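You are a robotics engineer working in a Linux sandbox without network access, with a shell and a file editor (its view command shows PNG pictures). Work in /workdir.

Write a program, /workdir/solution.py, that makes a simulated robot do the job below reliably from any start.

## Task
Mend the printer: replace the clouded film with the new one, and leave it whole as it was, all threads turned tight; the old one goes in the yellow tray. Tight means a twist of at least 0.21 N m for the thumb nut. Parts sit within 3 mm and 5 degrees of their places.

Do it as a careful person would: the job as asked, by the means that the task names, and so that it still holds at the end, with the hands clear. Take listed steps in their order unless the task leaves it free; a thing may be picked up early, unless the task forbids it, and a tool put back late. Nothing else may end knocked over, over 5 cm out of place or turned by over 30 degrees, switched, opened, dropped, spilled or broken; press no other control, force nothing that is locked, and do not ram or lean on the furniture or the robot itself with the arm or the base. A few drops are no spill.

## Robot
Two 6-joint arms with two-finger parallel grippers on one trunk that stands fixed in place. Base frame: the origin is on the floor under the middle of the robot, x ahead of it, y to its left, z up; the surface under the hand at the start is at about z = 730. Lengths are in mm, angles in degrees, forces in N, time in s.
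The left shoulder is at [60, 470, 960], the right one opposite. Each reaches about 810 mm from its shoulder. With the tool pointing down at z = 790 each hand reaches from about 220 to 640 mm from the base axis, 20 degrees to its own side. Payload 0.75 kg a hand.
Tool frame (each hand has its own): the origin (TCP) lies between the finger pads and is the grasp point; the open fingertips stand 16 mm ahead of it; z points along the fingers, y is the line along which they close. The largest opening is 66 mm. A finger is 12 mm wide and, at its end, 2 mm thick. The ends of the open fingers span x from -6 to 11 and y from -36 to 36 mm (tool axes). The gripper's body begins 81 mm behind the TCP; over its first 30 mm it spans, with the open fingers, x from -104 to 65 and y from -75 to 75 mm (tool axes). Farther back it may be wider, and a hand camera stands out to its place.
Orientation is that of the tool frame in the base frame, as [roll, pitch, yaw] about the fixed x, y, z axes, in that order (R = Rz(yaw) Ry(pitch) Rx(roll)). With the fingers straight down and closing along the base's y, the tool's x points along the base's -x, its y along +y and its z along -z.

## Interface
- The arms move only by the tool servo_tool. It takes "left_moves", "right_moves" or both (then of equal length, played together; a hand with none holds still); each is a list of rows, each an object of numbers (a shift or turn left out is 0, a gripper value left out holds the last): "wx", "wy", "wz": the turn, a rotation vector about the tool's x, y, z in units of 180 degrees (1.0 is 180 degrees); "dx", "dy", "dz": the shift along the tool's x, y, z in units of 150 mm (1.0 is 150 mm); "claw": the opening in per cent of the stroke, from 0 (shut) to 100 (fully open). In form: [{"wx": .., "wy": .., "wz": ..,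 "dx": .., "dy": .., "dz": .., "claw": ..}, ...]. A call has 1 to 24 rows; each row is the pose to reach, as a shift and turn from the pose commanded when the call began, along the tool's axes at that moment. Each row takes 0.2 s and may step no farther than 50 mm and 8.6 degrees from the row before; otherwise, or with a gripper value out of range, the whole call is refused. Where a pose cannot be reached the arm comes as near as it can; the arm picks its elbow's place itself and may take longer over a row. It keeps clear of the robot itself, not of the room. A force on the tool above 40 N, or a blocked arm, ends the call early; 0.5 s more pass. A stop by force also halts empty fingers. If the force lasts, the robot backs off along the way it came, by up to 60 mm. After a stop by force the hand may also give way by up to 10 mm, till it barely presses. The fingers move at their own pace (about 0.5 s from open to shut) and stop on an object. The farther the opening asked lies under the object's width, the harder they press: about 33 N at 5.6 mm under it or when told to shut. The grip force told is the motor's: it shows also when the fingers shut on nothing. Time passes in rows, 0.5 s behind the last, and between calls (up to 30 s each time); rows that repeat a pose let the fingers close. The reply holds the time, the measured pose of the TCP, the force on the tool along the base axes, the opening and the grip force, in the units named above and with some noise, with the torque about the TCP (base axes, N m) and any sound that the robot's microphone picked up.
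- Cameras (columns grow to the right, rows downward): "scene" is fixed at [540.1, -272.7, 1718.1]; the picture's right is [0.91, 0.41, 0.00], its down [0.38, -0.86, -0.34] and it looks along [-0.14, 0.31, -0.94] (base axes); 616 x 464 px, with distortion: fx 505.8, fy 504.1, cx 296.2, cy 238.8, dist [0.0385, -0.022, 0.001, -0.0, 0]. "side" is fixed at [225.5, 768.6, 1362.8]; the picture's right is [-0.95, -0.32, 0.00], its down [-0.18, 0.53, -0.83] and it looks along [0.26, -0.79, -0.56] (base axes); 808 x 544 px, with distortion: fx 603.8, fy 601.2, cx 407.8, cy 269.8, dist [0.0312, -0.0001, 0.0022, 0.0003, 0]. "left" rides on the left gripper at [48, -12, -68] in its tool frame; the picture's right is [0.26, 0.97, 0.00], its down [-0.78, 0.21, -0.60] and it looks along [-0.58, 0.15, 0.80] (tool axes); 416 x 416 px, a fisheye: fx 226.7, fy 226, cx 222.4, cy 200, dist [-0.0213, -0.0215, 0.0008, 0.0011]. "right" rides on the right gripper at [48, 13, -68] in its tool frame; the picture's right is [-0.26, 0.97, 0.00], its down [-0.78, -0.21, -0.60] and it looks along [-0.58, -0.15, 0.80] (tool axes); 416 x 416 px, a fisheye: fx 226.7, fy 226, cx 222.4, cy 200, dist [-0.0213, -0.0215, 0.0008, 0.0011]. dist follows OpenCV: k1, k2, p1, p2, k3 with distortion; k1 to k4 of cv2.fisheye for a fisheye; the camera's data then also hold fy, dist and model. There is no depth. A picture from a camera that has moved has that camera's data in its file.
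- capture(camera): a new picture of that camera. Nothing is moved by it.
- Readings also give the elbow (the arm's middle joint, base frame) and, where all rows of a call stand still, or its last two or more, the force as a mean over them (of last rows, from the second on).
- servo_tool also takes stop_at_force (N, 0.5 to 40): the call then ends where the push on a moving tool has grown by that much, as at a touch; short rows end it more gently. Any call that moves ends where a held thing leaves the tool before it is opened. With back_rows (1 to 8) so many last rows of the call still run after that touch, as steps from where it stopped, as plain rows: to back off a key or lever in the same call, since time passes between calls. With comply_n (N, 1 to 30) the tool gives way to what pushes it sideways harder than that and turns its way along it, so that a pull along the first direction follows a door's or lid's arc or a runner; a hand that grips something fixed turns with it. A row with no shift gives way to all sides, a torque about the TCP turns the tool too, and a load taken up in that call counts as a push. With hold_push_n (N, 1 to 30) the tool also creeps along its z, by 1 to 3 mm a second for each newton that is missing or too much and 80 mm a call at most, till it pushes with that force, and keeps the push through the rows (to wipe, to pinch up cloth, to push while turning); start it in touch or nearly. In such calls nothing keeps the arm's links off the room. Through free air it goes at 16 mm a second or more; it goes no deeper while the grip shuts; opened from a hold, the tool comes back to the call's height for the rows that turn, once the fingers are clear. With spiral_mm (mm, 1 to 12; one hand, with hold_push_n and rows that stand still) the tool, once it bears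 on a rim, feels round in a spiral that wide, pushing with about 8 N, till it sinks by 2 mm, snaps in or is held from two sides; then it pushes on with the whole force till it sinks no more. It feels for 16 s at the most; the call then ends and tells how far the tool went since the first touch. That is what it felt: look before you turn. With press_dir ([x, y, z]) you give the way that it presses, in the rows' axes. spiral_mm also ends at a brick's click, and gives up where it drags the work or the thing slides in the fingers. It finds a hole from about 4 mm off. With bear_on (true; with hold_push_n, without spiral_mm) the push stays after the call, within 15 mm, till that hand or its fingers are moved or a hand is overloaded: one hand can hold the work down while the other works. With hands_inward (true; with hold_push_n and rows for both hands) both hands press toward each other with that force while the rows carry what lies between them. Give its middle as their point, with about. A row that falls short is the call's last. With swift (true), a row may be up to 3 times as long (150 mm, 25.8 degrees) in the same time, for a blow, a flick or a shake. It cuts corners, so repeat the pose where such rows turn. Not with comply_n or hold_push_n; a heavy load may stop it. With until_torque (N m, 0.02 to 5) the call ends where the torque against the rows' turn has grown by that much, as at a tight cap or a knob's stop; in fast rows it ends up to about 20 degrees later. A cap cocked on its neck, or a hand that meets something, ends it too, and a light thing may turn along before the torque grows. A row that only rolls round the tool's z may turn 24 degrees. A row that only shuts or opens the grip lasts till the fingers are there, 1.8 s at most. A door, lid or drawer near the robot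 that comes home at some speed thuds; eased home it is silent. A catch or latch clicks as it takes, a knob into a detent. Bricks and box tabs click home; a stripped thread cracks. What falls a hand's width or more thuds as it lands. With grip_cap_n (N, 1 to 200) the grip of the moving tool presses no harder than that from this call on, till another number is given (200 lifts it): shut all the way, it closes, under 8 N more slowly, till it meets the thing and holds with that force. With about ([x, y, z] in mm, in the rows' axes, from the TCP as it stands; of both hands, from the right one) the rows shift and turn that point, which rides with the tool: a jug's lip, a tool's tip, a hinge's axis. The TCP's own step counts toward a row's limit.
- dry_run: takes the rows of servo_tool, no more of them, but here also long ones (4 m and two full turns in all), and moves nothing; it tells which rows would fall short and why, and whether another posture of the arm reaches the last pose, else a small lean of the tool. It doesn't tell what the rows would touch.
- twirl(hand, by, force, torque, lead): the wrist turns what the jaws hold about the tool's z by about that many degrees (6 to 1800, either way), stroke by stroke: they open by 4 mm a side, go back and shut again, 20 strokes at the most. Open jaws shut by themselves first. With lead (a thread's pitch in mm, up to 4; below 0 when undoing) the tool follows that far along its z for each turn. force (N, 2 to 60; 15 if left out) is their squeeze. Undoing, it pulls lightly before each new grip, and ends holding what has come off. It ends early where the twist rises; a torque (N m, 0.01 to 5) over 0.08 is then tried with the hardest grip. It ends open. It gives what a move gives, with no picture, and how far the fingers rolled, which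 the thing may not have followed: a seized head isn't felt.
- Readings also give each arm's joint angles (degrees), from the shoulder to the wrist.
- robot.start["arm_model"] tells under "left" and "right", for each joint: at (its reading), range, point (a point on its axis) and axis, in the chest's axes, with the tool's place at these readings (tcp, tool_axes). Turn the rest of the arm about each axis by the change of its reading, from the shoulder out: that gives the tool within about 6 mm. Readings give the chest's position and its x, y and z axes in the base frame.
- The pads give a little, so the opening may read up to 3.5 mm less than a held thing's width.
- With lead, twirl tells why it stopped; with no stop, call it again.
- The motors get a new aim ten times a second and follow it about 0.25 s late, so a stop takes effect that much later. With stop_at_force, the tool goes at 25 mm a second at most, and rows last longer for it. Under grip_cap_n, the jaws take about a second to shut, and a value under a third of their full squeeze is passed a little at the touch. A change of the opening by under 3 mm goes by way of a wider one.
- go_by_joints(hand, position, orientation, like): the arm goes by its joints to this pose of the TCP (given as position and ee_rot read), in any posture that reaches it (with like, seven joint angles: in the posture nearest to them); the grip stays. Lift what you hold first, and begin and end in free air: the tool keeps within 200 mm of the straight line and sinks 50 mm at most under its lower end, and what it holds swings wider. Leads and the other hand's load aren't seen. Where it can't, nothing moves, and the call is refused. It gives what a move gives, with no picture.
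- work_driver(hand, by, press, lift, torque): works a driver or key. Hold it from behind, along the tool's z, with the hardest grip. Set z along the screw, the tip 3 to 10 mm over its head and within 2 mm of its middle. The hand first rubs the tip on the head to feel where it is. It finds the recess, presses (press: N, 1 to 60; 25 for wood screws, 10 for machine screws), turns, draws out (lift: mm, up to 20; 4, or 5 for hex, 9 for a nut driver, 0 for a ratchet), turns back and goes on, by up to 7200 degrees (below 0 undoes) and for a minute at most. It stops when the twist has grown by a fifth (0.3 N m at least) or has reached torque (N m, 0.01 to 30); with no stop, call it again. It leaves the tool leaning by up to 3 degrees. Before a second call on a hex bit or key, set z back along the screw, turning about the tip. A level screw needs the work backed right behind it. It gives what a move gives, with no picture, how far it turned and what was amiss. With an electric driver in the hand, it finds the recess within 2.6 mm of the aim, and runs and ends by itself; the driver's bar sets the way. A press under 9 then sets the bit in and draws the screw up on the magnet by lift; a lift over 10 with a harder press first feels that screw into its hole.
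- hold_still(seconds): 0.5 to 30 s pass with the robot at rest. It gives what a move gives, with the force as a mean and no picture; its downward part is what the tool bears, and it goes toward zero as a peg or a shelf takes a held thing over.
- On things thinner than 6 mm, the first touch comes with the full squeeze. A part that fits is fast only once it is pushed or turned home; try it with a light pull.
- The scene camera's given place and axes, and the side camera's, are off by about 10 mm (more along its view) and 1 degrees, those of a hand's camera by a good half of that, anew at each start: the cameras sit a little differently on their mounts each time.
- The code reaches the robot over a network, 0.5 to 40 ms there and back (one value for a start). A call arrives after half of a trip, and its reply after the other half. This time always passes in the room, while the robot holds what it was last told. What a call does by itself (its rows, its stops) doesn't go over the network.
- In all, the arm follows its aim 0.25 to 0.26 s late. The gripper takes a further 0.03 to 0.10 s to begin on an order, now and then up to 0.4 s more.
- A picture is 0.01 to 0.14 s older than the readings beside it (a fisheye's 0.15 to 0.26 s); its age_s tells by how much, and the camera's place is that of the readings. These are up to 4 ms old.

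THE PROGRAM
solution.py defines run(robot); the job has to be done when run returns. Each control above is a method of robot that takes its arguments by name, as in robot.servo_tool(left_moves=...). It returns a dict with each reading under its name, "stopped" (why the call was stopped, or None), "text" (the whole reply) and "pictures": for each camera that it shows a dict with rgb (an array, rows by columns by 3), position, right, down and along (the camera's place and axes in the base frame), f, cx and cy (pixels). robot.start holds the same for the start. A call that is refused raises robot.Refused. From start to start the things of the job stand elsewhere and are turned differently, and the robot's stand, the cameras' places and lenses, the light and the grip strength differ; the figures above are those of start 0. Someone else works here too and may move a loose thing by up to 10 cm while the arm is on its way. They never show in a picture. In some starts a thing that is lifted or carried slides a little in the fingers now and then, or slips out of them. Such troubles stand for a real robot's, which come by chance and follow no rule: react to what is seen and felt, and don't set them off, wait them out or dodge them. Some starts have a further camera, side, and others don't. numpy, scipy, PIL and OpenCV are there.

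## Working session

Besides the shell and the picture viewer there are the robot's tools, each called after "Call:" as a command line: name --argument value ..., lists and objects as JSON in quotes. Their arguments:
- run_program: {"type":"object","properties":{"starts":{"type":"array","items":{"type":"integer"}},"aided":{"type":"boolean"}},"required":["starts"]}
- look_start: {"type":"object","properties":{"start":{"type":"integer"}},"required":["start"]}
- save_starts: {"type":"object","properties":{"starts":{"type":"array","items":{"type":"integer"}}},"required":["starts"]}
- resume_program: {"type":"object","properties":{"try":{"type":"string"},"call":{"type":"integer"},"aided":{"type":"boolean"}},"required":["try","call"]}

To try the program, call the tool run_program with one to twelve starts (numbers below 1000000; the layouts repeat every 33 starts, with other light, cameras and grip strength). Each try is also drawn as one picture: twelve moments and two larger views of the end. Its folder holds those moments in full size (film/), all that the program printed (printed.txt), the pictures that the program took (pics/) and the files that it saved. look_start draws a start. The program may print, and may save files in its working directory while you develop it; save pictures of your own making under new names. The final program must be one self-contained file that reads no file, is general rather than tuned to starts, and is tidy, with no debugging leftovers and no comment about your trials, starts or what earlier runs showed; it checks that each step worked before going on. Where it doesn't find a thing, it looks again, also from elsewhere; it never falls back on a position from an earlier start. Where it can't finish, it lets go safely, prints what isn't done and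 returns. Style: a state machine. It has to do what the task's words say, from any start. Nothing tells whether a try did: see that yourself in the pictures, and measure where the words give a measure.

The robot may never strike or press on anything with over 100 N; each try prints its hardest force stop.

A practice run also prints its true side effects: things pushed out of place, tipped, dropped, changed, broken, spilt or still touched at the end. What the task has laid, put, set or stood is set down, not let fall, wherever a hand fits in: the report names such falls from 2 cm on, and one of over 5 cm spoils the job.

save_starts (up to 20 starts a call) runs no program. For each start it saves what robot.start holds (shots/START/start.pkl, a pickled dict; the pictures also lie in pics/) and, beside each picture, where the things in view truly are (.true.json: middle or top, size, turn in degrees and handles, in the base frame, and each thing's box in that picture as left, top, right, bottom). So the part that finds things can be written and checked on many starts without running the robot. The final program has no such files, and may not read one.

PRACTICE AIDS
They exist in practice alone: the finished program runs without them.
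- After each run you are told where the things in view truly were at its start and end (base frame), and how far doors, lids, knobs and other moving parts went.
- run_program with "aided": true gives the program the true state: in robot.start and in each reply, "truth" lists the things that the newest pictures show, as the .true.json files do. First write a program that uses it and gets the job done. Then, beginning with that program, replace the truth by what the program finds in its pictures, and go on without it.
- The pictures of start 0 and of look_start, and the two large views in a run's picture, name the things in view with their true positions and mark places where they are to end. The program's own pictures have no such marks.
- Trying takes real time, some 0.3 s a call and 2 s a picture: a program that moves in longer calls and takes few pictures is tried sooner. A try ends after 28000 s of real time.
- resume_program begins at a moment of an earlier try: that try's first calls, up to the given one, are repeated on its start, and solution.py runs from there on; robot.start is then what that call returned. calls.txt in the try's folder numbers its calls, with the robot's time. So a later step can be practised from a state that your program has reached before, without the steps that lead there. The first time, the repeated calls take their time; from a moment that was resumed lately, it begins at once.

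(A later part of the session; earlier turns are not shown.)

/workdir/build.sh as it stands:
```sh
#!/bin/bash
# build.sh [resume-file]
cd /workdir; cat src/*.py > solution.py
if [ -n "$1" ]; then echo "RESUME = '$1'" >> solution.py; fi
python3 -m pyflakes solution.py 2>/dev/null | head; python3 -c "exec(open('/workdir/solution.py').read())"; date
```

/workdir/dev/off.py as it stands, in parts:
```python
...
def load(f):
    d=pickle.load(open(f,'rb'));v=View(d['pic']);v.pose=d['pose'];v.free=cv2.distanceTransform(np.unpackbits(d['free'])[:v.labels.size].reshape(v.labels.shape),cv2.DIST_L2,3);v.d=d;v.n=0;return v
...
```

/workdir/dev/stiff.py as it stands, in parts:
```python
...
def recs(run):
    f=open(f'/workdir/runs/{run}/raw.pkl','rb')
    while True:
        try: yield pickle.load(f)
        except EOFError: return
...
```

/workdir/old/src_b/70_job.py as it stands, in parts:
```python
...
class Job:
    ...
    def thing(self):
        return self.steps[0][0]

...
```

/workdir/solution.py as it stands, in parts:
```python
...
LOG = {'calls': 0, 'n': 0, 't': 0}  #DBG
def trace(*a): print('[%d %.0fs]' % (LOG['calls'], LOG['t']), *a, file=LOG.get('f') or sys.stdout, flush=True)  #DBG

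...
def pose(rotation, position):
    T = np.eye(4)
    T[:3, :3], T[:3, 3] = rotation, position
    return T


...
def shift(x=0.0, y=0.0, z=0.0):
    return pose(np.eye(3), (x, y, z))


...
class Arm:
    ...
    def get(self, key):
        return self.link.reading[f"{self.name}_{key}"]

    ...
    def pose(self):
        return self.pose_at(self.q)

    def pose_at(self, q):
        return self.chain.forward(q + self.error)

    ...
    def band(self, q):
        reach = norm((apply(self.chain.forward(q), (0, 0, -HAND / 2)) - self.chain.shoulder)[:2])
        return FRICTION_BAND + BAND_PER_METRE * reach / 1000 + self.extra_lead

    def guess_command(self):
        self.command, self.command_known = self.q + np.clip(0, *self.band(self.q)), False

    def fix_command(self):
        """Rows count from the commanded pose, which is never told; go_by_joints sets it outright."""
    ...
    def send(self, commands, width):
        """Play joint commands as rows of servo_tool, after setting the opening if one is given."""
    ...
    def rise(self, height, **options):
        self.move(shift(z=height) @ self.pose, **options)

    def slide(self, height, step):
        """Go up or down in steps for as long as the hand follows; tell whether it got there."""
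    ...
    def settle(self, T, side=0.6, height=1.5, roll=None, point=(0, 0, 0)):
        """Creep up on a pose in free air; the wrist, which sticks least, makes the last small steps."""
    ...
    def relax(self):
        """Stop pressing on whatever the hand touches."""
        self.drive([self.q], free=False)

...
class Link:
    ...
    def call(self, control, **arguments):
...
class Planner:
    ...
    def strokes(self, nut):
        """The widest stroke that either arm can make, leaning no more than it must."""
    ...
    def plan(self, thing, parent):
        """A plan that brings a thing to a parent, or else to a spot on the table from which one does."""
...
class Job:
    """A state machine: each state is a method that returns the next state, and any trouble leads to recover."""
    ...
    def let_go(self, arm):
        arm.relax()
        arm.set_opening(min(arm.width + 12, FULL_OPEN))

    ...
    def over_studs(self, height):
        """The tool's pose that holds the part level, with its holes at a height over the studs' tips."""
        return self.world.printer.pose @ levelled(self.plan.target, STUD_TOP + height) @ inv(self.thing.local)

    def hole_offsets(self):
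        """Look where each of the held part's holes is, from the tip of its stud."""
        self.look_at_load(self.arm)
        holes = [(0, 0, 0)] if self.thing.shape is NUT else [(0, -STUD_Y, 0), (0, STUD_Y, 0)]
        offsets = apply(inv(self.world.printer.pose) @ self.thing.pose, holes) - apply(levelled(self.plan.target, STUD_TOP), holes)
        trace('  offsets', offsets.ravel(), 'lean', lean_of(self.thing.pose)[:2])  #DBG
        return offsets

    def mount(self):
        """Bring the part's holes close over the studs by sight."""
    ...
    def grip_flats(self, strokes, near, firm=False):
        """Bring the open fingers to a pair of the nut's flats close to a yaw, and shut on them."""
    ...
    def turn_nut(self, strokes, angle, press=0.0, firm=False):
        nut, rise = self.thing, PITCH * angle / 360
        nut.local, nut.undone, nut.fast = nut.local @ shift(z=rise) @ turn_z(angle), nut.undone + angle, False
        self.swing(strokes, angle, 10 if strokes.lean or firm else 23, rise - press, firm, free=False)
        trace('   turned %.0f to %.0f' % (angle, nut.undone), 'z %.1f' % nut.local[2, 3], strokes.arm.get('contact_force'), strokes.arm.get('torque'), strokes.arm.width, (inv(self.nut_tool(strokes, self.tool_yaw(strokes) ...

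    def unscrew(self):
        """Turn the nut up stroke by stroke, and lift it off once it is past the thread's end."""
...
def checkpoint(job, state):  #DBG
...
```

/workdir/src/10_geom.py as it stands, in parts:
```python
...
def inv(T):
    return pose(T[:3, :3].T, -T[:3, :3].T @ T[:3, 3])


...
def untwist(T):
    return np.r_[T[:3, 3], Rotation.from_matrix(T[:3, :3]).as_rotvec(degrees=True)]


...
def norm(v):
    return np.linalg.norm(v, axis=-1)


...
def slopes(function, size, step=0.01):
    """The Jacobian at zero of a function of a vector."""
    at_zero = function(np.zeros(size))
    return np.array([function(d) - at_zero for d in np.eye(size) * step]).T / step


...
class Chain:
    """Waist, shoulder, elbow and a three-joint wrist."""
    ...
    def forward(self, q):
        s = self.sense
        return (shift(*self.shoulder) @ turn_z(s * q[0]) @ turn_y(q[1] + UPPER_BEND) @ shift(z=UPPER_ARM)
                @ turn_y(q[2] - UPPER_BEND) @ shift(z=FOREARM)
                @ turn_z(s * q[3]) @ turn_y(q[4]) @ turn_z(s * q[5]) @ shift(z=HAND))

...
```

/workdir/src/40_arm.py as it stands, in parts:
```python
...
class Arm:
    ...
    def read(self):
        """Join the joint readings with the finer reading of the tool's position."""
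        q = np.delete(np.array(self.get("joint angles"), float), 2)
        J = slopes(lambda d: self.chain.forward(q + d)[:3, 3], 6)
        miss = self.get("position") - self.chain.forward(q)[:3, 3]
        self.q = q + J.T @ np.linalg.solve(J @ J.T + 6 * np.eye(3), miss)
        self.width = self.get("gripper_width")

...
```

```bash
cd /workdir && awk '/STATE screw_on/{p=1} p' runs/019_start7/log.txt | grep "turned\|STATE\|tight\|offsets" | cut -c1-130
```

```text
[373 554s] STATE screw_on right thumb nut cpu 17
[374 559s]    turned -152 to 2008 z 38.9 [-15.5, -28.7, -2.6] [0.2, -0.05, 0.18] 26.1 [-0.46  0.47 -0.78] -27.7
[381 571s]    turned -151 to 1856 z 38.4 [-5.2, -8.8, 4.6] [0.09, 0.1, 0.02] 26.1 [ 0.62  1.   -0.12] -27.3
[385 580s]    turned -151 to 1706 z 37.9 [-14.1, -24.5, -0.8] [0.51, -0.27, 0.23] 26.4 [-0.63  0.57  0.03] -27.2
[389 590s]    turned -150 to 1556 z 37.4 [-14.7, -24.5, -1.7] [0.45, -0.25, 0.23] 26.1 [1.08 0.75 0.31] -26.8
[393 599s]    turned -150 to 1406 z 37.0 [-14.0, -25.0, -2.1] [0.49, -0.22, 0.23] 26.1 [ 0.41  0.63 -0.25] -27.1
[397 609s]    turned -151 to 1255 z 36.7 [-15.5, -25.9, -0.1] [0.65, -0.39, 0.22] 26.1 [ 0.4   0.86 -0.55] -27.3
[404 620s]    turned -150 to 1105 z 36.2 [-13.2, -22.9, 0.9] [0.56, -0.25, 0.25] 26.1 [ 1.71  0.81 -0.73] -26.6
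[410 631s]    turned -152 to 953 z 35.7 [-12.0, -24.4, -0.9] [0.35, 0.1, 0.2] 26.4 [ 0.04  0.45 -0.41] -27.4
[414 640s]    turned -149 to 804 z 35.4 [-16.0, -24.7, -1.3] [0.63, -0.28, 0.24] 26.1 [ 0.32  0.81 -0.75] -27.1
[418 649s]    turned -149 to 654 z 34.9 [-13.0, -24.9, -1.4] [0.48, -0.05, 0.21] 26.1 [-0.44  0.86 -0.17] -27.4
[424 660s]    turned -152 to 502 z 34.6 [-14.5, -25.4, 0.7] [0.51, -0.16, 0.19] 26.4 [1.59 0.54 0.62] -26.4
[428 669s]    turned -150 to 352 z 34.2 [-13.1, -22.8, 0.0] [0.38, 0.02, 0.21] 26.1 [0.12 0.77 0.1 ] -26.6
[433 679s]    turned -150 to 203 z 33.7 [-12.9, -23.5, 0.0] [0.27, 0.11, 0.2] 26.1 [ 0.65  0.72 -1.43] -26.3
[438 689s]    turned -151 to 51 z 33.2 [-13.9, -24.5, 0.8] [0.29, 0.16, 0.21] 26.1 [ 0.71  0.65 -1.59] -26.7
[444 697s]    turned -16 to 35 z 33.3 [19.2, 19.5, -0.1] [-0.06, 0.3, 0.2] 26.1 [ 0.03  0.54 -1.67] 108.9
[444 697s] STATE tighten right thumb nut cpu 24
[449 703s]    turned -12 to 23 z 32.8 [18.7, 19.0, -3.9] [-0.45, 0.45, 0.15] 26.1 [ 0.7  -0.09 -0.36] 97.7
[450 704s]    turned -12 to 11 z 32.7 [18.4, 18.8, -3.9] [-0.17, 0.53, 0.09] 26.1 [ 0.24 -0.06 -0.38] 85.6
[451 705s]    turned -12 to -1 z 32.7 [17.8, 19.0, -3.5] [-0.28, 0.64, 0.15] 26.1 [ 0.44  0.2  -0.23] 74.0
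[452 707s]    turned -12 to -13 z 32.7 [13.2, 15.3, -7.7] [0.15, 0.29, 0.09] 26.1 [ 0.58  0.08 -0.27] 61.7
[453 708s]    turned -12 to -25 z 32.6 [16.3, 19.7, -4.2] [-0.28, 0.57, 0.09] 26.1 [ 0.71 -0.03 -0.23] 49.8
[454 710s]    turned -12 to -37 z 32.6 [-10.2, -15.7, 1.8] [0.31, 0.03, 0.14] 26.1 [ 0.41 -0.04 -0.61] 38.5
[455 711s]    turned -12 to -49 z 32.6 [-10.2, -17.9, 1.2] [0.35, 0.05, 0.2] 26.1 [ 0.45  0.25 -0.62] 27.0
[456 712s]    turned -12 to -61 z 32.5 [-9.7, -17.0, -0.4] [0.67, -0.06, 0.36] 26.1 [ 0.3   0.35 -0.63] 15.3
[457 713s]    turned -5 to -66 z 32.5 [-12.3, -20.1, 1.0] [0.53, -0.1, 0.33] 26.1 [ 0.17  0.52 -0.73] 11.1
[458 714s]    turned -5 to -71 z 32.5 [-11.4, -18.7, 0.9] [0.11, 0.02, 0.27] 26.4 [ 0.4   0.66 -0.76] 6.9
[459 714s]    turned -5 to -76 z 32.5 [-11.1, -20.7, 0.6] [0.84, -0.02, 0.49] 26.4 [ 0.39  0.81 -0.84] 2.8
[459 714s]   tight at -76.0 0.49
[463 717s] STATE decide right thumb nut cpu 25
[464 717s] STATE pick left thumb nut cpu 28
[475 736s] STATE mount left thumb nut cpu 29
[480 744s]   offsets [ 0.78  0.21 10.67] lean [-0.91 -0.5 ]
[484 747s]   offsets [-0.44 -0.52  1.86] lean [0.38 0.02]
[484 747s] STATE lower_on_studs left thumb nut cpu 30
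[487 749s]   offsets [ 0.42 -1.05 -3.  ] lean [-0.64 -1.11]
[487 749s] STATE screw_on left thumb nut cpu 30
[488 753s]    turned -333 to 1827 z 38.1 [-6.5, 6.0, 6.9] [0.3, -0.01, 0.11] 26.1 [ 0.87 -0.36  1.57] -206.4
[494 764s]    turned -330 to 1497 z 37.0 [6.3, -4.4, 8.8] [0.03, 0.12, 0.0] 26.1 [-0.2  -0.41 -0.88] -206.5
[498 772s]    turned -330 to 1167 z 35.5 [7.3, -6.3, -0.7] [-0.36, 0.2, 0.06] 26.1 [-1.01 -0.13  1.03] -206.2
[504 784s]    turned -327 to 840 z 34.6 [10.7, -7.2, 0.8] [0.0, 0.32, 0.02] 26.1 [ 0.29 -0.37  0.74] -206.4
[508 794s]    turned -330 to 510 z 33.6 [10.2, -7.7, 1.9] [-0.14, 0.54, 0.12] 26.1 [ 0.14 -0.13  0.72] -206.1
[512 803s]    turned -329 to 181 z 32.6 [9.5, -8.2, 0.1] [-0.31, 0.2, 0.13] 26.1 [-1.   -0.25  0.79] -206.5
[518 813s]    turned -146 to 35 z 32.4 [0.5, 0.0, 0.6] [-0.36, -0.06, 0.02] 26.1 [ 0.64  0.14 -0.12] -22.9
[518 813s] STATE tighten left thumb nut cpu 33
[524 818s]    turned -12 to 23 z 32.9 [-6.5, 7.5, -4.6] [-0.16, 0.1, 0.06] 26.1 [-0.42  0.09  0.06] -4.5
[525 819s]    turned -12 to 11 z 32.8 [5.0, -2.1, 0.1] [-0.07, 0.16, 0.13] 26.1 [-0.37  0.19  0.12] -15.7
[526 820s]    turned -12 to -1 z 32.8 [5.5, -5.0, 0.4] [0.25, 0.03, 0.21] 26.1 [-0.24  0.49  0.29] -26.9
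[527 821s]    turned -12 to -13 z 32.8 [8.8, -6.0, 1.0] [-0.14, 0.36, 0.28] 26.1 [-0.02  0.5   0.27] -37.4
[528 822s]    turned -5 to -18 z 32.8 [7.7, -6.6, 0.1] [-0.27, 0.07, 0.31] 26.1 [-0.15  0.6   0.32] -40.8
[529 822s]    turned -5 to -23 z 32.7 [13.3, -13.0, 3.0] [0.22, 0.42, 0.39] 26.1 [-0.08  0.56  0.16] -44.3
[530 823s]    turned -5 to -28 z 32.7 [3.6, -4.1, -0.7] [-0.36, -0.2, 0.38] 26.1 [-0.12  0.56  0.16] -47.4
[531 824s]    turned -5 to -33 z 32.7 [9.6, -9.3, 0.1] [0.25, 0.02, 0.49] 26.1 [-0.1   0.57  0.24] -50.5
[531 824s]   tight at -33.0 0.49
[535 828s] STATE decide left thumb nut cpu 34
[536 828s] STATE inspect left thumb nut cpu 36
```

```bash
cd /workdir && export OMP_NUM_THREADS=1 OPENBLAS_NUM_THREADS=1 && cat > dev/tq.py <<'EOF'
# tq.py run hand a b
exec(open('/workdir/dev/stiff.py').read().split('if __name')[0])
run,name,a,b=sys.argv[1:5]
st=pickle.load(open(f'/workdir/shots/{int(run.split("start")[1])%33}/start.pkl','rb'))
m=st['arm_model'][name];ch=Chain(np.add(st['chest position'],m['point'][1]),np.sign(m['axis'][0][2]))
for n,c,ar,r,cmd in recs(run):
    if c=='servo_tool' and int(a)<=n<=int(b):
        q=np.delete(r[name+'_joint angles'],2);A=ch.forward(q)
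        J=slopes(lambda d:np.r_[(ch.forward(q+d)-A)[:3,3]/1000,np.radians(untwist(ch.forward(q+d)@inv(A))[3:])],6)*57.296
        print(n,'lag',cmd[name]-q,'tau',-J.T@np.r_[r[name+'_contact_force'],r[name+'_torque']],'Tz',r[name+'_torque'][2],'q',q[3:])
EOF
python3 dev/tq.py 019_start7 right 449 460; python3 dev/tq.py 019_start7 left 524 532;  python3 dev/tq.py 019_start7 right 327 350
```

```text
449 lag [ 0.21 -3.07  0.19 -0.09 -0.52  0.47] tau [ 1.3   0.24  5.53 -0.04  4.44  0.01] Tz 0.15 q [ 13.6  62.5 -60. ]
450 lag [ 0.15 -3.13  0.34  0.05 -0.57 -0.02] tau [ 1.31  0.34  5.81 -0.22  4.41 -0.06] Tz 0.09 q [ 10.6  57.1 -46.5]
451 lag [ 0.26 -3.02  0.11 -0.32 -0.45  0.75] tau [ 0.92  0.37  5.87 -0.18  4.13 -0.  ] Tz 0.15 q [  6.6  52.9 -32.3]
452 lag [ 0.14 -2.81 -0.28 -0.02  0.12 -0.17] tau [ 0.28 -2.24  3.34 -0.18  3.26 -0.02] Tz 0.09 q [  1.1  49.7 -15.9]
453 lag [ 0.1  -2.96 -0.15  0.02 -0.05  0.12] tau [ 0.09 -0.06  5.67 -0.02  3.98  0.03] Tz 0.09 q [-5.2 48.6  1. ]
454 lag [ 0.14 -0.46 -0.51 -0.    0.03  0.71] tau [ 1.   -0.85 -4.71 -0.15 -3.17  0.03] Tz 0.14 q [-11.4  50.   17.2]
455 lag [ 0.08 -0.53 -0.4   0.01 -0.06  0.55] tau [ 1.75 -1.35 -5.29 -0.17 -3.57  0.06] Tz 0.2 q [-16.8  53.2  32.7]
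456 lag [ 0.09 -0.63 -0.27 -0.17 -0.12  0.63] tau [ 1.48 -1.83 -5.02 -0.41 -3.1   0.08] Tz 0.36 q [-20.8  58.   46.8]
457 lag [ 0.21 -0.7   0.02 -0.37 -0.45  1.23] tau [ 1.48 -1.53 -5.64 -0.42 -3.94  0.1 ] Tz 0.33 q [-21.9  60.9  51.4]
458 lag [ 0.24 -0.66 -0.2  -0.55 -0.2   1.41] tau [ 1.42 -1.83 -5.51 -0.31 -4.07  0.21] Tz 0.27 q [-22.6  63.7  55.6]
459 lag [ 0.18 -0.81  0.07 -0.49 -0.33  1.41] tau [ 2.07 -1.53 -5.21 -0.43 -3.73  0.12] Tz 0.49 q [-23.2  66.8  59.6]
460 lag [-0.02 -1.8  -0.12  0.07 -0.27 -0.37] tau [ 0.54 -2.43 -0.87 -0.08  0.81  0.02] Tz 0.35 q [-23.3  67.   60. ]
524 lag [ 0.17 -1.55 -0.81 -0.04  0.27 -0.59] tau [ 0.89 -3.35 -4.42  0.01 -1.92 -0.06] Tz 0.06 q [-2.7 65.7 36.3]
525 lag [ 0.13 -1.54 -0.73 -0.12  0.35 -0.89] tau [ 0.88  0.57  1.65  0.12  0.95 -0.12] Tz 0.13 q [-2.6 65.6 25.1]
526 lag [ 0.16 -1.55 -0.22 -0.04  0.05 -0.89] tau [ 0.02  0.87  2.36  0.05  1.29 -0.2 ] Tz 0.21 q [-2.6 65.5 13.9]
527 lag [ 0.19 -1.45 -0.27 -0.13 -0.01 -1.59] tau [ 0.74  1.52  3.56 -0.18  1.92 -0.27] Tz 0.28 q [-2.5 65.5  3.4]
528 lag [-0.   -1.48 -0.3  -0.02  0.23 -1.72] tau [ 0.2   1.34  3.48 -0.33  2.14 -0.31] Tz 0.31 q [-2.5 65.2  0. ]
529 lag [ 0.   -1.45 -0.36 -0.02  0.09 -1.62] tau [-0.4   3.15  6.45 -0.42  3.23 -0.37] Tz 0.39 q [-2.5 65.1 -3.5]
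530 lag [ 0.02 -1.54 -0.23 -0.11  0.03 -1.92] tau [-0.05  0.67  1.97 -0.43  1.46 -0.39] Tz 0.38 q [-2.4 65.  -6.7]
531 lag [ 0.01 -1.56 -0.19 -0.02 -0.03 -2.02] tau [-0.04  1.42  4.24 -0.17  2.47 -0.48] Tz 0.49 q [-2.4 65.  -9.8]
532 lag [ 0.02 -1.45 -0.19 -0.01 -0.03  0.32] tau [-0.46  0.43  2.58 -0.11  1.61 -0.  ] Tz 0.01 q [ -2.4  65.  -10.1]
327 lag [ 0.03 -0.45  0.17  0.18 -0.31 -0.41] tau [ 0.48  2.94  2.35 -0.16  0.89 -0.04] Tz 0.05 q [ 14.9  83.2 -83.8]
328 lag [ 0.   -0.52  0.39  0.42 -0.53 -0.49] tau [ 0.33  2.65  1.62 -0.15  0.19 -0.06] Tz 0.03 q [ 14.9  82.9 -83.9]
329 lag [ 0.01 -0.48  0.8   0.24 -0.75 -0.47] tau [ 0.38  3.89  1.16 -0.11 -1.15 -0.01] Tz 0.09 q [ 15.1  82.6 -84.1]
331 lag [ 0.03 -2.81 -0.25 -0.02  0.04  0.12] tau [-0.59 -1.68  0.1  -0.19  1.19  0.03] Tz 0.0 q [ 14.6  82.5 -84. ]
333 lag [ 0.02 -0.43  0.43  0.18 -0.57 -0.41] tau [-0.05  1.37 -1.68  0.11 -3.   -0.02] Tz 0.07 q [ 14.6  82.5 -84. ]
334 lag [ 0.32  0.12 -0.07  0.12 -0.19 -0.29] tau [ 1.5   8.89  7.01 -0.42  2.75 -0.09] Tz 0.03 q [ 14.9  81.6 -84.3]
336 lag [-0.29 -0.65  0.28 -0.53 -0.5  -0.29] tau [-1.5   0.39 -2.56 -0.47 -3.25 -0.07] Tz -0.1 q [ 14.3  82.2 -83.9]
337 lag [-0.09 -0.65  0.08 -0.2  -0.37  0.16] tau [ 1.27  8.25  7.94 -0.59  4.26  0.03] Tz 0.15 q [ 14.8  82.1 -84. ]
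339 lag [-0.   -0.4   0.26  0.07 -0.44 -0.09] tau [-0.77  1.22 -1.98 -0.14 -3.07 -0.07] Tz -0.09 q [ 14.9  82.  -84.3]
340 lag [-0.02 -0.27  0.61 -0.16 -0.8  -0.04] tau [-0.4   3.16 -1.02 -0.27 -3.24 -0.04] Tz 0.03 q [ 15.   81.9 -84.3]
342 lag [ 0.12 -2.64  0.16 -0.11 -0.54  0.  ] tau [ 1.24 -1.08  0.74  0.28  1.43 -0.06] Tz 0.01 q [ 14.1  82.3 -84.4]
343 lag [ 0.12 -2.54 -0.14 -0.08 -0.2  -0.07] tau [ 1.05 -0.28  2.3   0.08  2.93  0.  ] Tz -0.02 q [ 14.9  82.  -84.4]
345 lag [-0.01 -0.18 -0.32  0.39 -0.17 -0.27] tau [-0.04  5.    3.85 -0.46  1.33 -0.01] Tz 0.09 q [ 14.9  81.4 -84.6]
346 lag [ 0.08  0.03  0.1   0.13 -0.36 -0.51] tau [ 1.56  8.63  6.99 -0.46  2.82 -0.06] Tz 0.07 q [ 15.2  80.9 -84.6]
348 lag [-0.14 -0.67  0.4  -0.38 -0.81 -0.45] tau [-0.63  3.34  1.4  -0.62 -0.57 -0.08] Tz 0.05 q [ 14.3  82.2 -83.7]
349 lag [-0.14 -0.77  0.2  -0.07 -0.38 -0.43] tau [ 0.99  7.31  6.76 -0.59  3.43 -0.09] Tz 0.03 q [ 15.2  81.8 -83.8]
```

```bash
cd /workdir && export OMP_NUM_THREADS=1 OPENBLAS_NUM_THREADS=1 && cat > dev/nutyaw.py <<'EOF'
import pickle,glob,sys,numpy as np
last=None
for f in sorted(glob.glob(f'/workdir/runs/{sys.argv[1]}/snap*.pkl')):
    d=pickle.load(open(f,'rb'));s=d['state']
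    if 'nut' not in s or not d['truth']: continue
    name=s.split(' ',1)[1];T=d['things'][name]
    ts=[t for t in d['truth'] if t['name']=='thumb nut']
    if not ts: continue
    t=min(ts,key=lambda t:np.linalg.norm(T[:2,3]-t['centre'][:2]))
    if s!=last: print('\n'+s,end=': ');last=s
    print(f"{f[-8:-4].lstrip('0')}:{t['centre'][2]-810:.0f}/{t['yaw']:.0f}",end=' ')
print()
EOF
python3 dev/nutyaw.py 019_start7; python3 dev/nutyaw.py 018_start7 | grep unscrew
```

```text
pick right thumb nut: 308:-70/-31 310:-70/-31 314:-35/-31 
mount right thumb nut: 316:50/20 322:37/20 326:37/20 
lower_on_studs right thumb nut: 330:31/20 332:32/20 335:31/20 338:31/19 341:31/20 344:34/20 347:31/20 350:31/19 353:31/20 356:35/19 359:31/19 
recover right thumb nut: 362:55/19 363:55/19 
mount right thumb nut: 365:50/20 368:36/20 370:31/20 
lower_on_studs right thumb nut: 373:28/20 
screw_on right thumb nut: 376:27/-133 383:27/76 387:27/-75 391:26/136 395:26/-13 399:25/-164 406:25/47 412:25/-105 416:24/106 420:24/-44 426:23/165 430:23/16 435:22/-132 440:22/77 
tighten right thumb nut: 446:22/62 463:22/-34 
decide right thumb nut: 464:22/-34 
pick left thumb nut: 467:-70/-91 469:-70/-91 475:-33/-91 
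mount left thumb nut: 478:48/82 480:40/82 484:33/82 
lower_on_studs left thumb nut: 487:28/82 
screw_on left thumb nut: 490:27/109 496:26/139 500:25/168 506:24/-159 510:23/-130 514:22/-100 
tighten left thumb nut: 520:22/114 535:22/56 
decide left thumb nut: 536:22/56 
inspect left thumb nut: 538:22/56 540:22/56 
unscrew left thumb nut: 30:22/-90 32:22/-90 36:23/-127 40:24/-156 44:25/174 48:26/145 52:26/114 56:27/84 63:51/25 
unscrew right thumb nut: 78:22/-90 80:22/-90 88:22/52 92:23/-156 98:23/-7 106:24/142 110:24/-67 116:24/83 120:25/-127 127:25/22 132:26/173 137:26/-38 145:26/112 149:27/-96 154:27/51 159:28/-158 166:52/-8 
```

```bash
cd /workdir && cat > dev/exp20.py <<'EOF'
def true_nut(job):
    job.link.call('capture',camera=job.arm.name)
    return min((t for t in LOG['truth'] if t['name']=='thumb nut'),key=lambda t:norm(job.thing.pose[:2,3]-t['centre'][:2]))
def stir2(arm,centre,radius):
    q=arm.q;T=arm.pose;c0=arm.command.copy();low,high=arm.band(q)
    J = slopes(lambda d: untwist(shift(*-T[:3, 3]) @ arm.pose_at(q + np.r_[0, 0, 0, d]) @ pose(T[:3, :3].T, 0)), 3)
    phase = np.arange(0, 2 * np.pi * radius / 0.9, np.pi / 4)
    size = np.interp(phase, (0, phase[-4], phase[-1]), (1 / radius, 1, 0))
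    offsets = np.array([radius * np.cos(phase)*size+centre[0], radius * np.sin(phase)*size+centre[1], 0*phase])
    cs=[];last=np.zeros(3)
    for d in np.linalg.solve(J[[0, 1, 5]], offsets).T:
        cs.append(np.r_[c0[:3],q[3:]+d+np.where(d>last,high[3:],low[3:])]);last=d
    arm.send(cs,None)
def run(robot):
    LOG['f']=open('log.txt','w')
    job=Job(robot);w=job.world;state=job.decide
    while state!=job.unscrew:
        checkpoint(job,state);state=state()
    nuts=sorted(w.nuts,key=lambda n:job.planner.strokes(n).lean)
    for nut in nuts:
        job.thing=nut;s=job.planner.strokes(nut);arm=s.arm
        job.grip_flats(s,(s.low+s.high)/2-10);job.turn_nut(s,70)
        job.grip_flats(s,(s.low+s.high)/2+55,firm=True)
        for k in range(13):
            job.turn_nut(s,-8,firm=True);M=np.array(arm.get('torque'))
            job.link.call('hold_still',seconds=0.5);M2=np.array(arm.get('torque'))
            trace('EXP',s.lean,'count %.0f'%nut.undone,'true',true_nut(job)['yaw']+90,'Tz',M[2],M2[2],'t6 %.2f %.2f'%(-M@arm.pose[:3,2],-M2@arm.pose[:3,2]),'lagz %.2f'%-untwist(arm.chain.forward(arm.command)@inv(arm.chain.forward(arm.q)))[5],'w',arm.width,arm.get('grip_force'))
        job.let_go(arm);arm.rise(25,rest=1);nut.undone=-10
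    job.goal=None;job.unscrew()
    job.plan=job.planner.plan(nut,w.printer);rng=np.random.default_rng(1)
    for k in range(8):
        try:
            job.mount()
            a=rng.uniform(0,6.28);arm.settle(shift(1.5*np.cos(a),1.5*np.sin(a))@job.over_studs(4),side=0.5,height=2)
            t0=LOG['t']
            if k%2:
                arm.slide(job.over_studs(-6)[2,3]-arm.pose[2,3],step=5);o=job.hole_offsets()[0]
                stir2(arm,-o[:2],5)
            else:
                o=job.hole_offsets()[0]
                job.link.call('servo_tool',hold_push_n=5,spiral_mm=4,press_dir=(-arm.pose[2,:3]).tolist(),**{arm.name+'_moves':[{'dx':0}]*2})
                trace('EXP  F',arm.get('contact_force'),job.hole_offsets()[0])
                arm.guess_command();arm.fix_command()
            trace('EXP','stir' if k%2 else 'spiral',o,'->',job.hole_offsets()[0],true_nut(job)['centre'],'dt %.0f'%(LOG['t']-t0))
            arm.relax();arm.slide(12,step=6)
        except Trouble as e: trace('EXP trouble',e);arm.rise(15,free=False)
EOF
./build.sh; cat dev/exp20.py >> solution.py
```

```text
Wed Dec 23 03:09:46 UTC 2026
```

Call:
run_program --starts '[40,24,16,5]' --aided true

```text
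start 40: the program ran to its end; ended at 392 s after 323 calls; force stops 1, the hardest at 40 N; side effects: vat nut is still touched; picture: runs/020_start40/film.png
truly, at the start (base frame, mm): new film middle [383.0, -190.0, 740.0], turned -9.0 degrees; vat frame middle [433.0, 75.0, 809.0], turned -90.0 degrees; thumb nut middle [433.0, 161.0, 832.0], turned -90.0 degrees; thumb nut middle [433.0, -11.0, 832.0], turned -90.0 degrees; clouded film middle [423.0, 75.0, 800.0], turned -90.0 degrees; yellow tray top [405.0, 325.0, 734.0], turned -90.0 degrees; small printer middle [455.0, 75.0, 837.0], turned -90.0 degrees; yellow tray middle [405.0, 325.0, 742.0], turned -90.0 degrees; vat film leaflet middle [735.0, 232.0, 863.0], turned -94.0 degrees
truly, at the end (base frame, mm): new film middle [383.0, -190.0, 740.0], turned -9.0 degrees; vat frame middle [432.0, 74.0, 809.0], turned -90.0 degrees; thumb nut middle [433.0, 160.0, 832.0], turned -117.0 degrees; thumb nut middle [432.0, -12.0, 876.0], turned -40.0 degrees; clouded film middle [422.0, 74.0, 800.0], turned -90.0 degrees; yellow tray top [405.0, 325.0, 734.0], turned -90.0 degrees; small printer middle [454.0, 74.0, 837.0], turned -90.0 degrees; magnet tin middle [455.0, 610.0, 738.0], turned -98.0 degrees; printed van middle [335.0, 615.0, 739.0], turned 10.0 degrees; yellow tray middle [405.0, 325.0, 742.0], turned -90.0 degrees; sealed resin bottle middle [790.0, -150.0, 822.0], turned -98.0 degrees; vat film leaflet middle [735.0, 232.0, 863.0], turned -94.0 degrees; brown parts box right side middle [383.0, 716.0, 731.0], turned to 0.0 degrees (shut 90.0, open 0.0); brown parts box right back ear middle [467.0, 716.0, 731.0], turned to 0.0 degrees (shut 90.0, open 0.0); brown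 parts box right front ear middle [296.0, 716.0, 731.0], turned to -0.0 degrees (shut 90.0, open 0.0); brown parts box right lid wing middle [549.0, 727.0, 731.0], turned to 0.0 degrees (shut 90.0, open 0.0)
truly, parts that move: brown parts box right side turns from 90 (shut) to 0 (open) degrees: 0 at the start, 0 to 0 on the way, 0 at the end; brown parts box right back ear turns from 90 (shut) to 0 (open) degrees: 0 at the start, 0 to 0 on the way, 0 at the end; brown parts box right front ear turns from 90 (shut) to 0 (open) degrees: -0 at the start, -0 to -0 on the way, -0 at the end; brown parts box right lid wing turns from 90 (shut) to 0 (open) degrees: 0 at the start, 0 to 0 on the way, 0 at the end

start 24: the program crashed; ended at 88 s after 89 calls; force stops 0; side effects: vat nut is still touched; picture: runs/020_start24/film.png
truly, at the start (base frame, mm): new film middle [555.0, -188.0, 740.0], turned -65.0 degrees; vat frame middle [483.0, 75.0, 809.0], turned -90.0 degrees; thumb nut middle [483.0, 161.0, 832.0], turned -90.0 degrees; thumb nut middle [483.0, -11.0, 832.0], turned -90.0 degrees; clouded film middle [473.0, 75.0, 800.0], turned -90.0 degrees; yellow tray top [455.0, 325.0, 734.0], turned -90.0 degrees; small printer middle [505.0, 75.0, 837.0], turned -90.0 degrees; yellow tray middle [455.0, 325.0, 742.0], turned -90.0 degrees
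truly, at the end (base frame, mm): new film middle [555.0, -188.0, 740.0], turned -65.0 degrees; vat frame middle [483.0, 75.0, 809.0], turned -90.0 degrees; thumb nut middle [483.0, 161.0, 832.0], turned -120.0 degrees; thumb nut middle [483.0, -11.0, 832.0], turned -90.0 degrees; clouded film middle [473.0, 75.0, 800.0], turned -90.0 degrees; yellow tray top [455.0, 325.0, 734.0], turned -90.0 degrees; small printer middle [505.0, 75.0, 837.0], turned -90.0 degrees; yellow tray middle [455.0, 325.0, 742.0], turned -90.0 degrees; printed van middle [385.0, 615.0, 739.0], turned 10.0 degrees; magnet tin middle [505.0, 610.0, 738.0], turned -98.0 degrees; sealed resin bottle middle [840.0, -150.0, 822.0], turned -98.0 degrees; vat film leaflet middle [772.0, 245.0, 863.0], turned -98.0 degrees; brown parts box right side middle [433.0, 716.0, 731.0], turned to 0.0 degrees (shut 90.0, open 0.0); brown parts box right front ear middle [347.0, 716.0, 731.0], turned to -0.0 degrees (shut 90.0, open 0.0); brown parts box right back ear middle [517.0, 716.0, 731.0], turned to 0.0 degrees (shut 90.0, open 0.0)
truly, parts that move: brown parts box right side turns from 90 (shut) to 0 (open) degrees: 0 at the start, 0 to 0 on the way, 0 at the end; brown parts box right front ear turns from 90 (shut) to 0 (open) degrees: -0 at the start, -0 to -0 on the way, -0 at the end; brown parts box right back ear turns from 90 (shut) to 0 (open) degrees: 0 at the start, 0 to 0 on the way, 0 at the end
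Traceback (most recent call last):
  File "solution.py", line 1743, in run
    job.grip_flats(s,(s.low+s.high)/2-10);job.turn_nut(s,70)
                                          ~~~~~~~~~~~~^^^^^^
  File "solution.py", line 1574, in turn_nut
    self.swing(strokes, angle, 10 if strokes.lean or firm else 23, rise - press, firm, free=False)
    ~~~~~~~~~~^^^^^^^^^^^^^^^^^^^^^^^^^^^^^^^^^^^^^^^^^^^^^^^^^^^^^^^^^^^^^^^^^^^^^^^^^^^^^^^^^^^^
  File "solution.py", line 1552, in swing
    arm.drive(arm.q + np.array(path[1:]) - path[0], **options)
    ~~~~~~~~~^^^^^^^^^^^^^^^^^^^^^^^^^^^^^^^^^^^^^^^^^^^^^^^^^
  File "solution.py", line 654, in drive
    raise Trouble(f"a pose lies beyond the {self.name} arm's reach")
<run_path>.Trouble: a pose lies beyond the right arm's reach

start 16: the program ran to its end; ended at 418 s after 360 calls; force stops 2, the hardest at 40 N; side effects: vat nut is still touched; picture: runs/020_start16/film.png
truly, at the start (base frame, mm): new film middle [388.0, -398.0, 740.0], turned 74.0 degrees; vat frame middle [433.0, -75.0, 809.0], turned -90.0 degrees; thumb nut middle [433.0, 11.0, 832.0], turned -90.0 degrees; thumb nut middle [433.0, -161.0, 832.0], turned -90.0 degrees; clouded film middle [423.0, -75.0, 800.0], turned -90.0 degrees; yellow tray top [405.0, 175.0, 734.0], turned -90.0 degrees; small printer middle [455.0, -75.0, 837.0], turned -90.0 degrees; yellow tray middle [405.0, 175.0, 742.0], turned -90.0 degrees
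truly, at the end (base frame, mm): new film middle [388.0, -398.0, 740.0], turned 74.0 degrees; vat frame middle [431.0, -73.0, 809.0], turned -89.0 degrees; thumb nut middle [430.0, 15.0, 873.0], turned -46.0 degrees; thumb nut middle [433.0, -159.0, 832.0], turned -116.0 degrees; clouded film middle [421.0, -73.0, 800.0], turned -89.0 degrees; yellow tray top [405.0, 175.0, 734.0], turned -90.0 degrees; small printer middle [453.0, -73.0, 837.0], turned -89.0 degrees; yellow tray middle [405.0, 175.0, 742.0], turned -90.0 degrees; vat film leaflet middle [693.0, 227.0, 863.0], turned -96.0 degrees; deckhouse middle [460.0, -648.0, 747.0], turned -95.0 degrees; ballast block middle [380.0, -675.0, 739.0], turned -82.0 degrees; towing bollard middle [545.0, -605.0, 743.0], turned -98.0 degrees; towing winch middle [550.0, -685.0, 744.0], turned -80.0 degrees
truly, parts that move: brown parts box right side turns from 90 (shut) to 0 (open) degrees: 0 at the start, 0 to 0 on the way, 0 at the end; brown parts box right back ear turns from 90 (shut) to 0 (open) degrees: 0 at the start, 0 to 0 on the way, 0 at the end; brown parts box right front ear turns from 90 (shut) to 0 (open) degrees: -0 at the start, -0 to -0 on the way, -0 at the end; brown parts box right lid wing turns from 90 (shut) to 0 (open) degrees: 0 at the start, 0 to 0 on the way, 0 at the end; brown parts box back wall turns from 90 (shut) to 0 (open) degrees: -0 at the start, -0 to -0 on the way, -0 at the end; brown parts box front wall turns from 90 (shut) to 0 (open) degrees: -0 at the start, -0 to -0 on the way, -0 at the end; brown parts box lid turns from 90 (shut) to 0 (open) degrees: -0 at the start, -0 to -0 on the way, -0 at the end; brown parts box left side turns from 90 (shut) to 0 (open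) degrees: 0 at the start, 0 to 0 on the way, 0 at the end

start 5: the program ran to its end; ended at 343 s after 290 calls; force stops 0; side effects: vat nut is still touched; picture: runs/020_start5/film.png
truly, at the start (base frame, mm): new film middle [277.0, -194.0, 740.0], turned -110.0 degrees; vat frame middle [383.0, 25.0, 809.0], turned -90.0 degrees; thumb nut middle [383.0, 111.0, 832.0], turned -90.0 degrees; thumb nut middle [383.0, -61.0, 832.0], turned -90.0 degrees; clouded film middle [373.0, 25.0, 800.0], turned -90.0 degrees; yellow tray top [355.0, 275.0, 734.0], turned -90.0 degrees; small printer middle [405.0, 25.0, 837.0], turned -90.0 degrees; yellow tray middle [355.0, 275.0, 742.0], turned -90.0 degrees; vat film leaflet middle [660.0, 206.0, 863.0], turned -101.0 degrees
truly, at the end (base frame, mm): new film middle [277.0, -194.0, 740.0], turned -110.0 degrees; vat frame middle [383.0, 25.0, 809.0], turned -90.0 degrees; thumb nut middle [383.0, 111.0, 832.0], turned -120.0 degrees; thumb nut middle [384.0, -60.0, 877.0], turned 142.0 degrees; clouded film middle [373.0, 25.0, 800.0], turned -90.0 degrees; yellow tray top [355.0, 275.0, 734.0], turned -90.0 degrees; small printer middle [405.0, 25.0, 837.0], turned -90.0 degrees; magnet tin middle [405.0, 560.0, 738.0], turned -98.0 degrees; printed van middle [285.0, 565.0, 739.0], turned 10.0 degrees; yellow tray middle [355.0, 275.0, 742.0], turned -90.0 degrees; vat film leaflet middle [660.0, 206.0, 863.0], turned -101.0 degrees; sealed resin bottle middle [740.0, -200.0, 822.0], turned -98.0 degrees; brown parts box right side middle [333.0, 666.0, 731.0], turned to 0.0 degrees (shut 90.0, open 0.0); brown parts box right lid wing middle [499.0, 677.0, 731.0], turned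 to 0.0 degrees (shut 90.0, open 0.0); brown parts box right front ear middle [246.0, 666.0, 731.0], turned to -0.0 degrees (shut 90.0, open 0.0); brown parts box back wall middle [417.0, 770.0, 731.0], turned to -0.0 degrees (shut 90.0, open 0.0)
truly, parts that move: brown parts box right back ear turns from 90 (shut) to 0 (open) degrees: 0 at the start, 0 to 0 on the way, 0 at the end; brown parts box right side turns from 90 (shut) to 0 (open) degrees: 0 at the start, 0 to 0 on the way, 0 at the end; brown parts box right lid wing turns from 90 (shut) to 0 (open) degrees: 0 at the start, 0 to 0 on the way, 0 at the end; brown parts box right front ear turns from 90 (shut) to 0 (open) degrees: -0 at the start, -0 to -0 on the way, -0 at the end; brown parts box back wall turns from 90 (shut) to 0 (open) degrees: -0 at the start, -0 to -0 on the way, -0 at the end
```

```bash
cd /workdir; for r in runs/020*; do echo $r; grep "EXP [0-9]" $r/log.txt | cut -d' ' -f4- | awk 'NR%13!=1 && NR%13!=2 && NR%13!=3'; done
```

```text
runs/020_start16
0 count 38 true 39.0 Tz 0.04 0.04 t6 0.04 0.04 lagz 0.49 w 26.3 33.0
0 count 30 true 31.0 Tz 0.02 0.08 t6 0.02 0.08 lagz 0.40 w 26.3 33.3
0 count 22 true 23.0 Tz 0.0 0.04 t6 0.00 0.04 lagz 0.58 w 26.3 32.8
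0 count 14 true 16.0 Tz 0.03 0.12 t6 0.03 0.12 lagz 0.77 w 26.3 33.1
0 count 6 true 8.0 Tz 0.07 0.08 t6 0.07 0.08 lagz 0.38 w 26.3 33.4
0 count -2 true 0.0 Tz 0.11 0.1 t6 0.11 0.10 lagz 0.57 w 26.3 33.2
0 count -10 true -7.0 Tz 0.18 0.13 t6 0.18 0.13 lagz 1.09 w 26.3 33.2
0 count -18 true -14.0 Tz 0.32 0.2 t6 0.32 0.20 lagz 0.91 w 26.3 33.4
0 count -26 true -21.0 Tz 0.38 0.23 t6 0.38 0.24 lagz 1.13 w 26.3 32.8
0 count -34 true -27.0 Tz 0.48 0.37 t6 0.48 0.38 lagz 1.58 w 26.3 33.5
10 count 38 true 37.0 Tz 0.06 0.09 t6 0.01 0.02 lagz -0.14 w 26.3 32.6
10 count 30 true 29.0 Tz 0.04 0.06 t6 0.01 0.04 lagz 0.07 w 26.3 33.2
10 count 22 true 22.0 Tz 0.03 0.08 t6 0.08 0.11 lagz 0.42 w 26.3 32.9
10 count 14 true 15.0 Tz 0.09 0.06 t6 0.12 0.09 lagz 0.75 w 26.3 33.0
10 count 6 true 7.0 Tz 0.12 0.09 t6 0.14 0.09 lagz 0.48 w 26.3 33.2
10 count -2 true 0.0 Tz 0.16 0.14 t6 0.18 0.15 lagz 0.65 w 26.3 33.0
10 count -10 true -7.0 Tz 0.23 0.18 t6 0.23 0.17 lagz 0.97 w 26.3 32.6
10 count -18 true -14.0 Tz 0.29 0.22 t6 0.24 0.18 lagz 0.73 w 26.3 32.7
10 count -26 true -21.0 Tz 0.4 0.27 t6 0.30 0.20 lagz 0.89 w 26.3 33.1
10 count -34 true -27.0 Tz 0.5 0.4 t6 0.41 0.35 lagz 1.64 w 26.3 32.9
runs/020_start24
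0 count 38 true 36.0 Tz 0.08 0.1 t6 0.08 0.10 lagz 0.19 w 26.1 32.9
0 count 30 true 29.0 Tz 0.02 0.05 t6 0.02 0.05 lagz 0.41 w 26.1 33.3
0 count 22 true 21.0 Tz 0.05 0.07 t6 0.05 0.07 lagz 0.42 w 26.1 32.7
0 count 14 true 13.0 Tz 0.08 0.1 t6 0.08 0.10 lagz 0.20 w 26.1 32.8
0 count 6 true 5.0 Tz 0.11 0.1 t6 0.11 0.10 lagz 0.42 w 26.1 33.2
0 count -2 true -2.0 Tz 0.14 0.15 t6 0.14 0.15 lagz 0.42 w 26.1 33.3
0 count -10 true -10.0 Tz 0.21 0.18 t6 0.21 0.18 lagz 0.58 w 26.1 32.9
0 count -18 true -17.0 Tz 0.37 0.3 t6 0.37 0.30 lagz 1.23 w 26.1 32.8
0 count -26 true -24.0 Tz 0.38 0.3 t6 0.38 0.30 lagz 1.13 w 26.1 33.0
0 count -34 true -30.0 Tz 0.48 0.34 t6 0.48 0.34 lagz 1.38 w 26.1 32.6
runs/020_start40
0 count 38 true 38.0 Tz 0.1 0.12 t6 0.10 0.12 lagz 0.44 w 26.2 32.1
0 count 30 true 31.0 Tz 0.07 0.08 t6 0.07 0.08 lagz 0.49 w 26.2 32.8
0 count 22 true 23.0 Tz 0.03 0.07 t6 0.03 0.07 lagz 0.42 w 26.2 33.5
0 count 14 true 15.0 Tz 0.14 0.17 t6 0.14 0.17 lagz 0.38 w 26.2 33.4
0 count 6 true 8.0 Tz 0.1 0.06 t6 0.10 0.06 lagz 0.77 w 26.2 33.1
0 count -2 true 0.0 Tz 0.11 0.11 t6 0.11 0.11 lagz 0.60 w 26.2 33.4
0 count -10 true -8.0 Tz 0.2 0.1 t6 0.20 0.10 lagz 0.87 w 26.2 33.5
0 count -18 true -14.0 Tz 0.24 0.25 t6 0.24 0.26 lagz 1.09 w 26.2 32.8
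0 count -26 true -21.0 Tz 0.29 0.31 t6 0.29 0.31 lagz 1.19 w 26.2 33.0
0 count -34 true -27.0 Tz 0.45 0.35 t6 0.45 0.35 lagz 1.62 w 26.2 32.9
20 count 38 true 37.0 Tz 0.08 0.08 t6 -0.04 0.02 lagz 0.37 w 26.2 33.4
20 count 30 true 29.0 Tz 0.1 0.11 t6 -0.01 -0.06 lagz -0.11 w 26.2 33.1
20 count 22 true 21.0 Tz 0.04 0.06 t6 -0.09 -0.10 lagz -0.31 w 26.2 33.0
20 count 14 true 13.0 Tz 0.05 0.02 t6 -0.09 -0.14 lagz -0.33 w 26.2 33.2
20 count 6 true 5.0 Tz 0.07 0.06 t6 0.04 -0.01 lagz 0.12 w 26.2 32.7
20 count -2 true -3.0 Tz 0.2 0.15 t6 0.05 0.02 lagz 0.18 w 26.2 33.0
20 count -10 true -10.0 Tz 0.3 0.18 t6 0.14 0.06 lagz 0.24 w 26.2 33.1
20 count -18 true -17.0 Tz 0.39 0.24 t6 0.15 0.08 lagz 0.45 w 26.2 33.3
20 count -26 true -24.0 Tz 0.49 0.31 t6 0.27 0.20 lagz 1.00 w 26.2 33.1
20 count -34 true -29.0 Tz 0.62 0.39 t6 0.38 0.27 lagz 0.96 w 26.2 32.5
runs/020_start5
0 count 38 true 37.0 Tz 0.08 0.04 t6 0.09 0.04 lagz 0.47 w 26.1 33.1
0 count 30 true 29.0 Tz 0.01 0.02 t6 0.01 0.02 lagz 0.35 w 26.1 33.3
0 count 22 true 21.0 Tz 0.04 0.12 t6 0.04 0.12 lagz 0.39 w 26.1 33.3
0 count 14 true 13.0 Tz 0.07 0.08 t6 0.07 0.08 lagz 0.28 w 26.1 33.0
0 count 6 true 5.0 Tz 0.14 0.09 t6 0.14 0.09 lagz 0.31 w 26.1 33.0
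0 count -2 true -3.0 Tz 0.06 0.05 t6 0.07 0.05 lagz 0.39 w 26.1 32.5
0 count -10 true -10.0 Tz 0.18 0.13 t6 0.18 0.14 lagz 0.57 w 26.1 33.2
0 count -18 true -17.0 Tz 0.31 0.26 t6 0.32 0.27 lagz 1.28 w 26.1 33.5
0 count -26 true -23.0 Tz 0.42 0.27 t6 0.42 0.27 lagz 1.25 w 26.1 33.1
0 count -34 true -29.0 Tz 0.51 0.39 t6 0.52 0.40 lagz 1.83 w 26.1 33.6
0 count 38 true 38.0 Tz 0.0 0.05 t6 -0.00 0.05 lagz 0.20 w 26.1 32.9
0 count 30 true 30.0 Tz 0.02 0.05 t6 0.02 0.05 lagz 0.32 w 26.1 32.7
0 count 22 true 22.0 Tz 0.07 0.1 t6 0.07 0.10 lagz 0.38 w 26.1 33.0
0 count 14 true 14.0 Tz 0.06 0.06 t6 0.06 0.06 lagz 0.18 w 26.1 33.3
0 count 6 true 7.0 Tz 0.13 0.14 t6 0.13 0.14 lagz 0.62 w 26.1 32.8
0 count -2 true -1.0 Tz 0.19 0.14 t6 0.19 0.14 lagz 0.78 w 26.1 33.1
0 count -10 true -8.0 Tz 0.17 0.16 t6 0.17 0.16 lagz 0.78 w 26.1 32.6
0 count -18 true -15.0 Tz 0.32 0.23 t6 0.32 0.23 lagz 0.92 w 26.1 32.9
0 count -26 true -22.0 Tz 0.39 0.3 t6 0.39 0.30 lagz 1.47 w 26.1 32.9
0 count -34 true -28.0 Tz 0.5 0.44 t6 0.50 0.44 lagz 1.88 w 26.1 32.8
```

```bash
cd /workdir && for r in runs/020*; do echo $r; grep "EXP [st ]" $r/log.txt | grep -v "EXP  F" | cut -d' ' -f4-; done; grep -h "reply\|EXP  F" runs/020_start40/log.txt runs/020_start16/log.txt runs/020_start5/log.txt| cut -c1-250 | head -24
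```

```text
runs/020_start16
spiral [-1.62  0.59  3.68] -> [-0.74 -0.05 -3.65] [430.0, 13.0, 838.0] dt 5
stir [ 2.01  0.02 -0.39] -> [ 4.17  2.89 -0.4 ] [435.0, 16.0, 841.0] dt 13
spiral [0.51 0.85 3.47] -> [-0.65  0.1  -3.76] [430.0, 13.0, 838.0] dt 8
stir [-0.93 -0.25 -3.49] -> [-0.67 -0.03 -3.77] [430.0, 13.0, 838.0] dt 12
trouble the left thumb nut does not show in the hand
trouble the left thumb nut does not show in the hand
trouble the left thumb nut does not show in the hand
trouble the left thumb nut does not show in the hand
runs/020_start24
runs/020_start40
spiral [-1.91 -1.4   1.92] -> [ 0.2  -1.33 -2.91] [433.0, -11.0, 838.0] dt 8
stir [3.37 1.32 0.21] -> [-0.38 -1.82 -2.21] [432.0, -12.0, 839.0] dt 13
spiral [1.43 1.85 5.11] -> [ 0.04 -1.27 -2.48] [431.0, -12.0, 838.0] dt 15
stir [ 0.78  0.03 -0.12] -> [ 0.17 -1.39 -2.8 ] [432.0, -12.0, 838.0] dt 13
trouble the right thumb nut does not show in the hand
trouble the right thumb nut does not show in the hand
trouble the right thumb nut does not show in the hand
trouble the right thumb nut does not show in the hand
runs/020_start5
spiral [-0.51  0.98  3.92] -> [ 0.25 -0.32 -3.48] [382.0, -61.0, 838.0] dt 15
stir [ 2.42  0.3  -0.32] -> [ 0.37 -0.25 -3.46] [382.0, -61.0, 838.0] dt 13
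spiral [1.44 1.11 3.39] -> [ 0.68 -0.32 -3.36] [382.0, -61.0, 838.0] dt 14
stir [ 0.68 -0.37 -3.34] -> [ 1.17 -0.09 -2.9 ] [383.0, -61.0, 838.0] dt 13
trouble the right thumb nut does not show in the hand
trouble the right thumb nut does not show in the hand
trouble the right thumb nut does not show in the hand
trouble the right thumb nut does not show in the hand
[229 290s]   reply servo_tool ['the right tool went since the first touch: [0.1, 0.0, -0.2]', 'stops so far: 1, the hardest at 40 N', 'stopped in row 2 (right hand): the force on the tool passed its limit at 40 N (the readings are from after the stop
[230 290s] EXP  F [14.8, 15.3, 6.5] [ 0.22 -1.16 -3.06]
[231 292s]   reply go_by_joints ['stops so far: 1, the hardest at 40 N']
[234 293s]   reply servo_tool ['stops so far: 1, the hardest at 40 N']
[235 294s]   reply servo_tool ['stops so far: 1, the hardest at 40 N']
[236 295s]   reply servo_tool ['stops so far: 1, the hardest at 40 N']
[237 296s]   reply servo_tool ['stops so far: 1, the hardest at 40 N']
[239 298s]   reply servo_tool ['stops so far: 1, the hardest at 40 N']
[240 298s]   reply servo_tool ['stops so far: 1, the hardest at 40 N']
[241 299s]   reply servo_tool ['stops so far: 1, the hardest at 40 N']
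[242 300s]   reply servo_tool ['stops so far: 1, the hardest at 40 N']
[244 301s]   reply servo_tool ['stops so far: 1, the hardest at 40 N']
[245 302s]   reply servo_tool ['stops so far: 1, the hardest at 40 N']
[246 302s]   reply servo_tool ['stops so far: 1, the hardest at 40 N']
[247 303s]   reply servo_tool ['stops so far: 1, the hardest at 40 N']
[248 304s]   reply servo_tool ['stops so far: 1, the hardest at 40 N']
[249 305s]   reply servo_tool ['stops so far: 1, the hardest at 40 N']
[250 305s]   reply servo_tool ['stops so far: 1, the hardest at 40 N']
[251 307s]   reply servo_tool ['stops so far: 1, the hardest at 40 N']
[253 312s]   reply servo_tool ['stops so far: 1, the hardest at 40 N']
[254 317s]   reply servo_tool ['stops so far: 1, the hardest at 40 N']
[257 319s]   reply servo_tool ['stops so far: 1, the hardest at 40 N']
[258 320s]   reply servo_tool ['stops so far: 1, the hardest at 40 N']
[259 321s]   reply servo_tool ['stops so far: 1, the hardest at 40 N']
```

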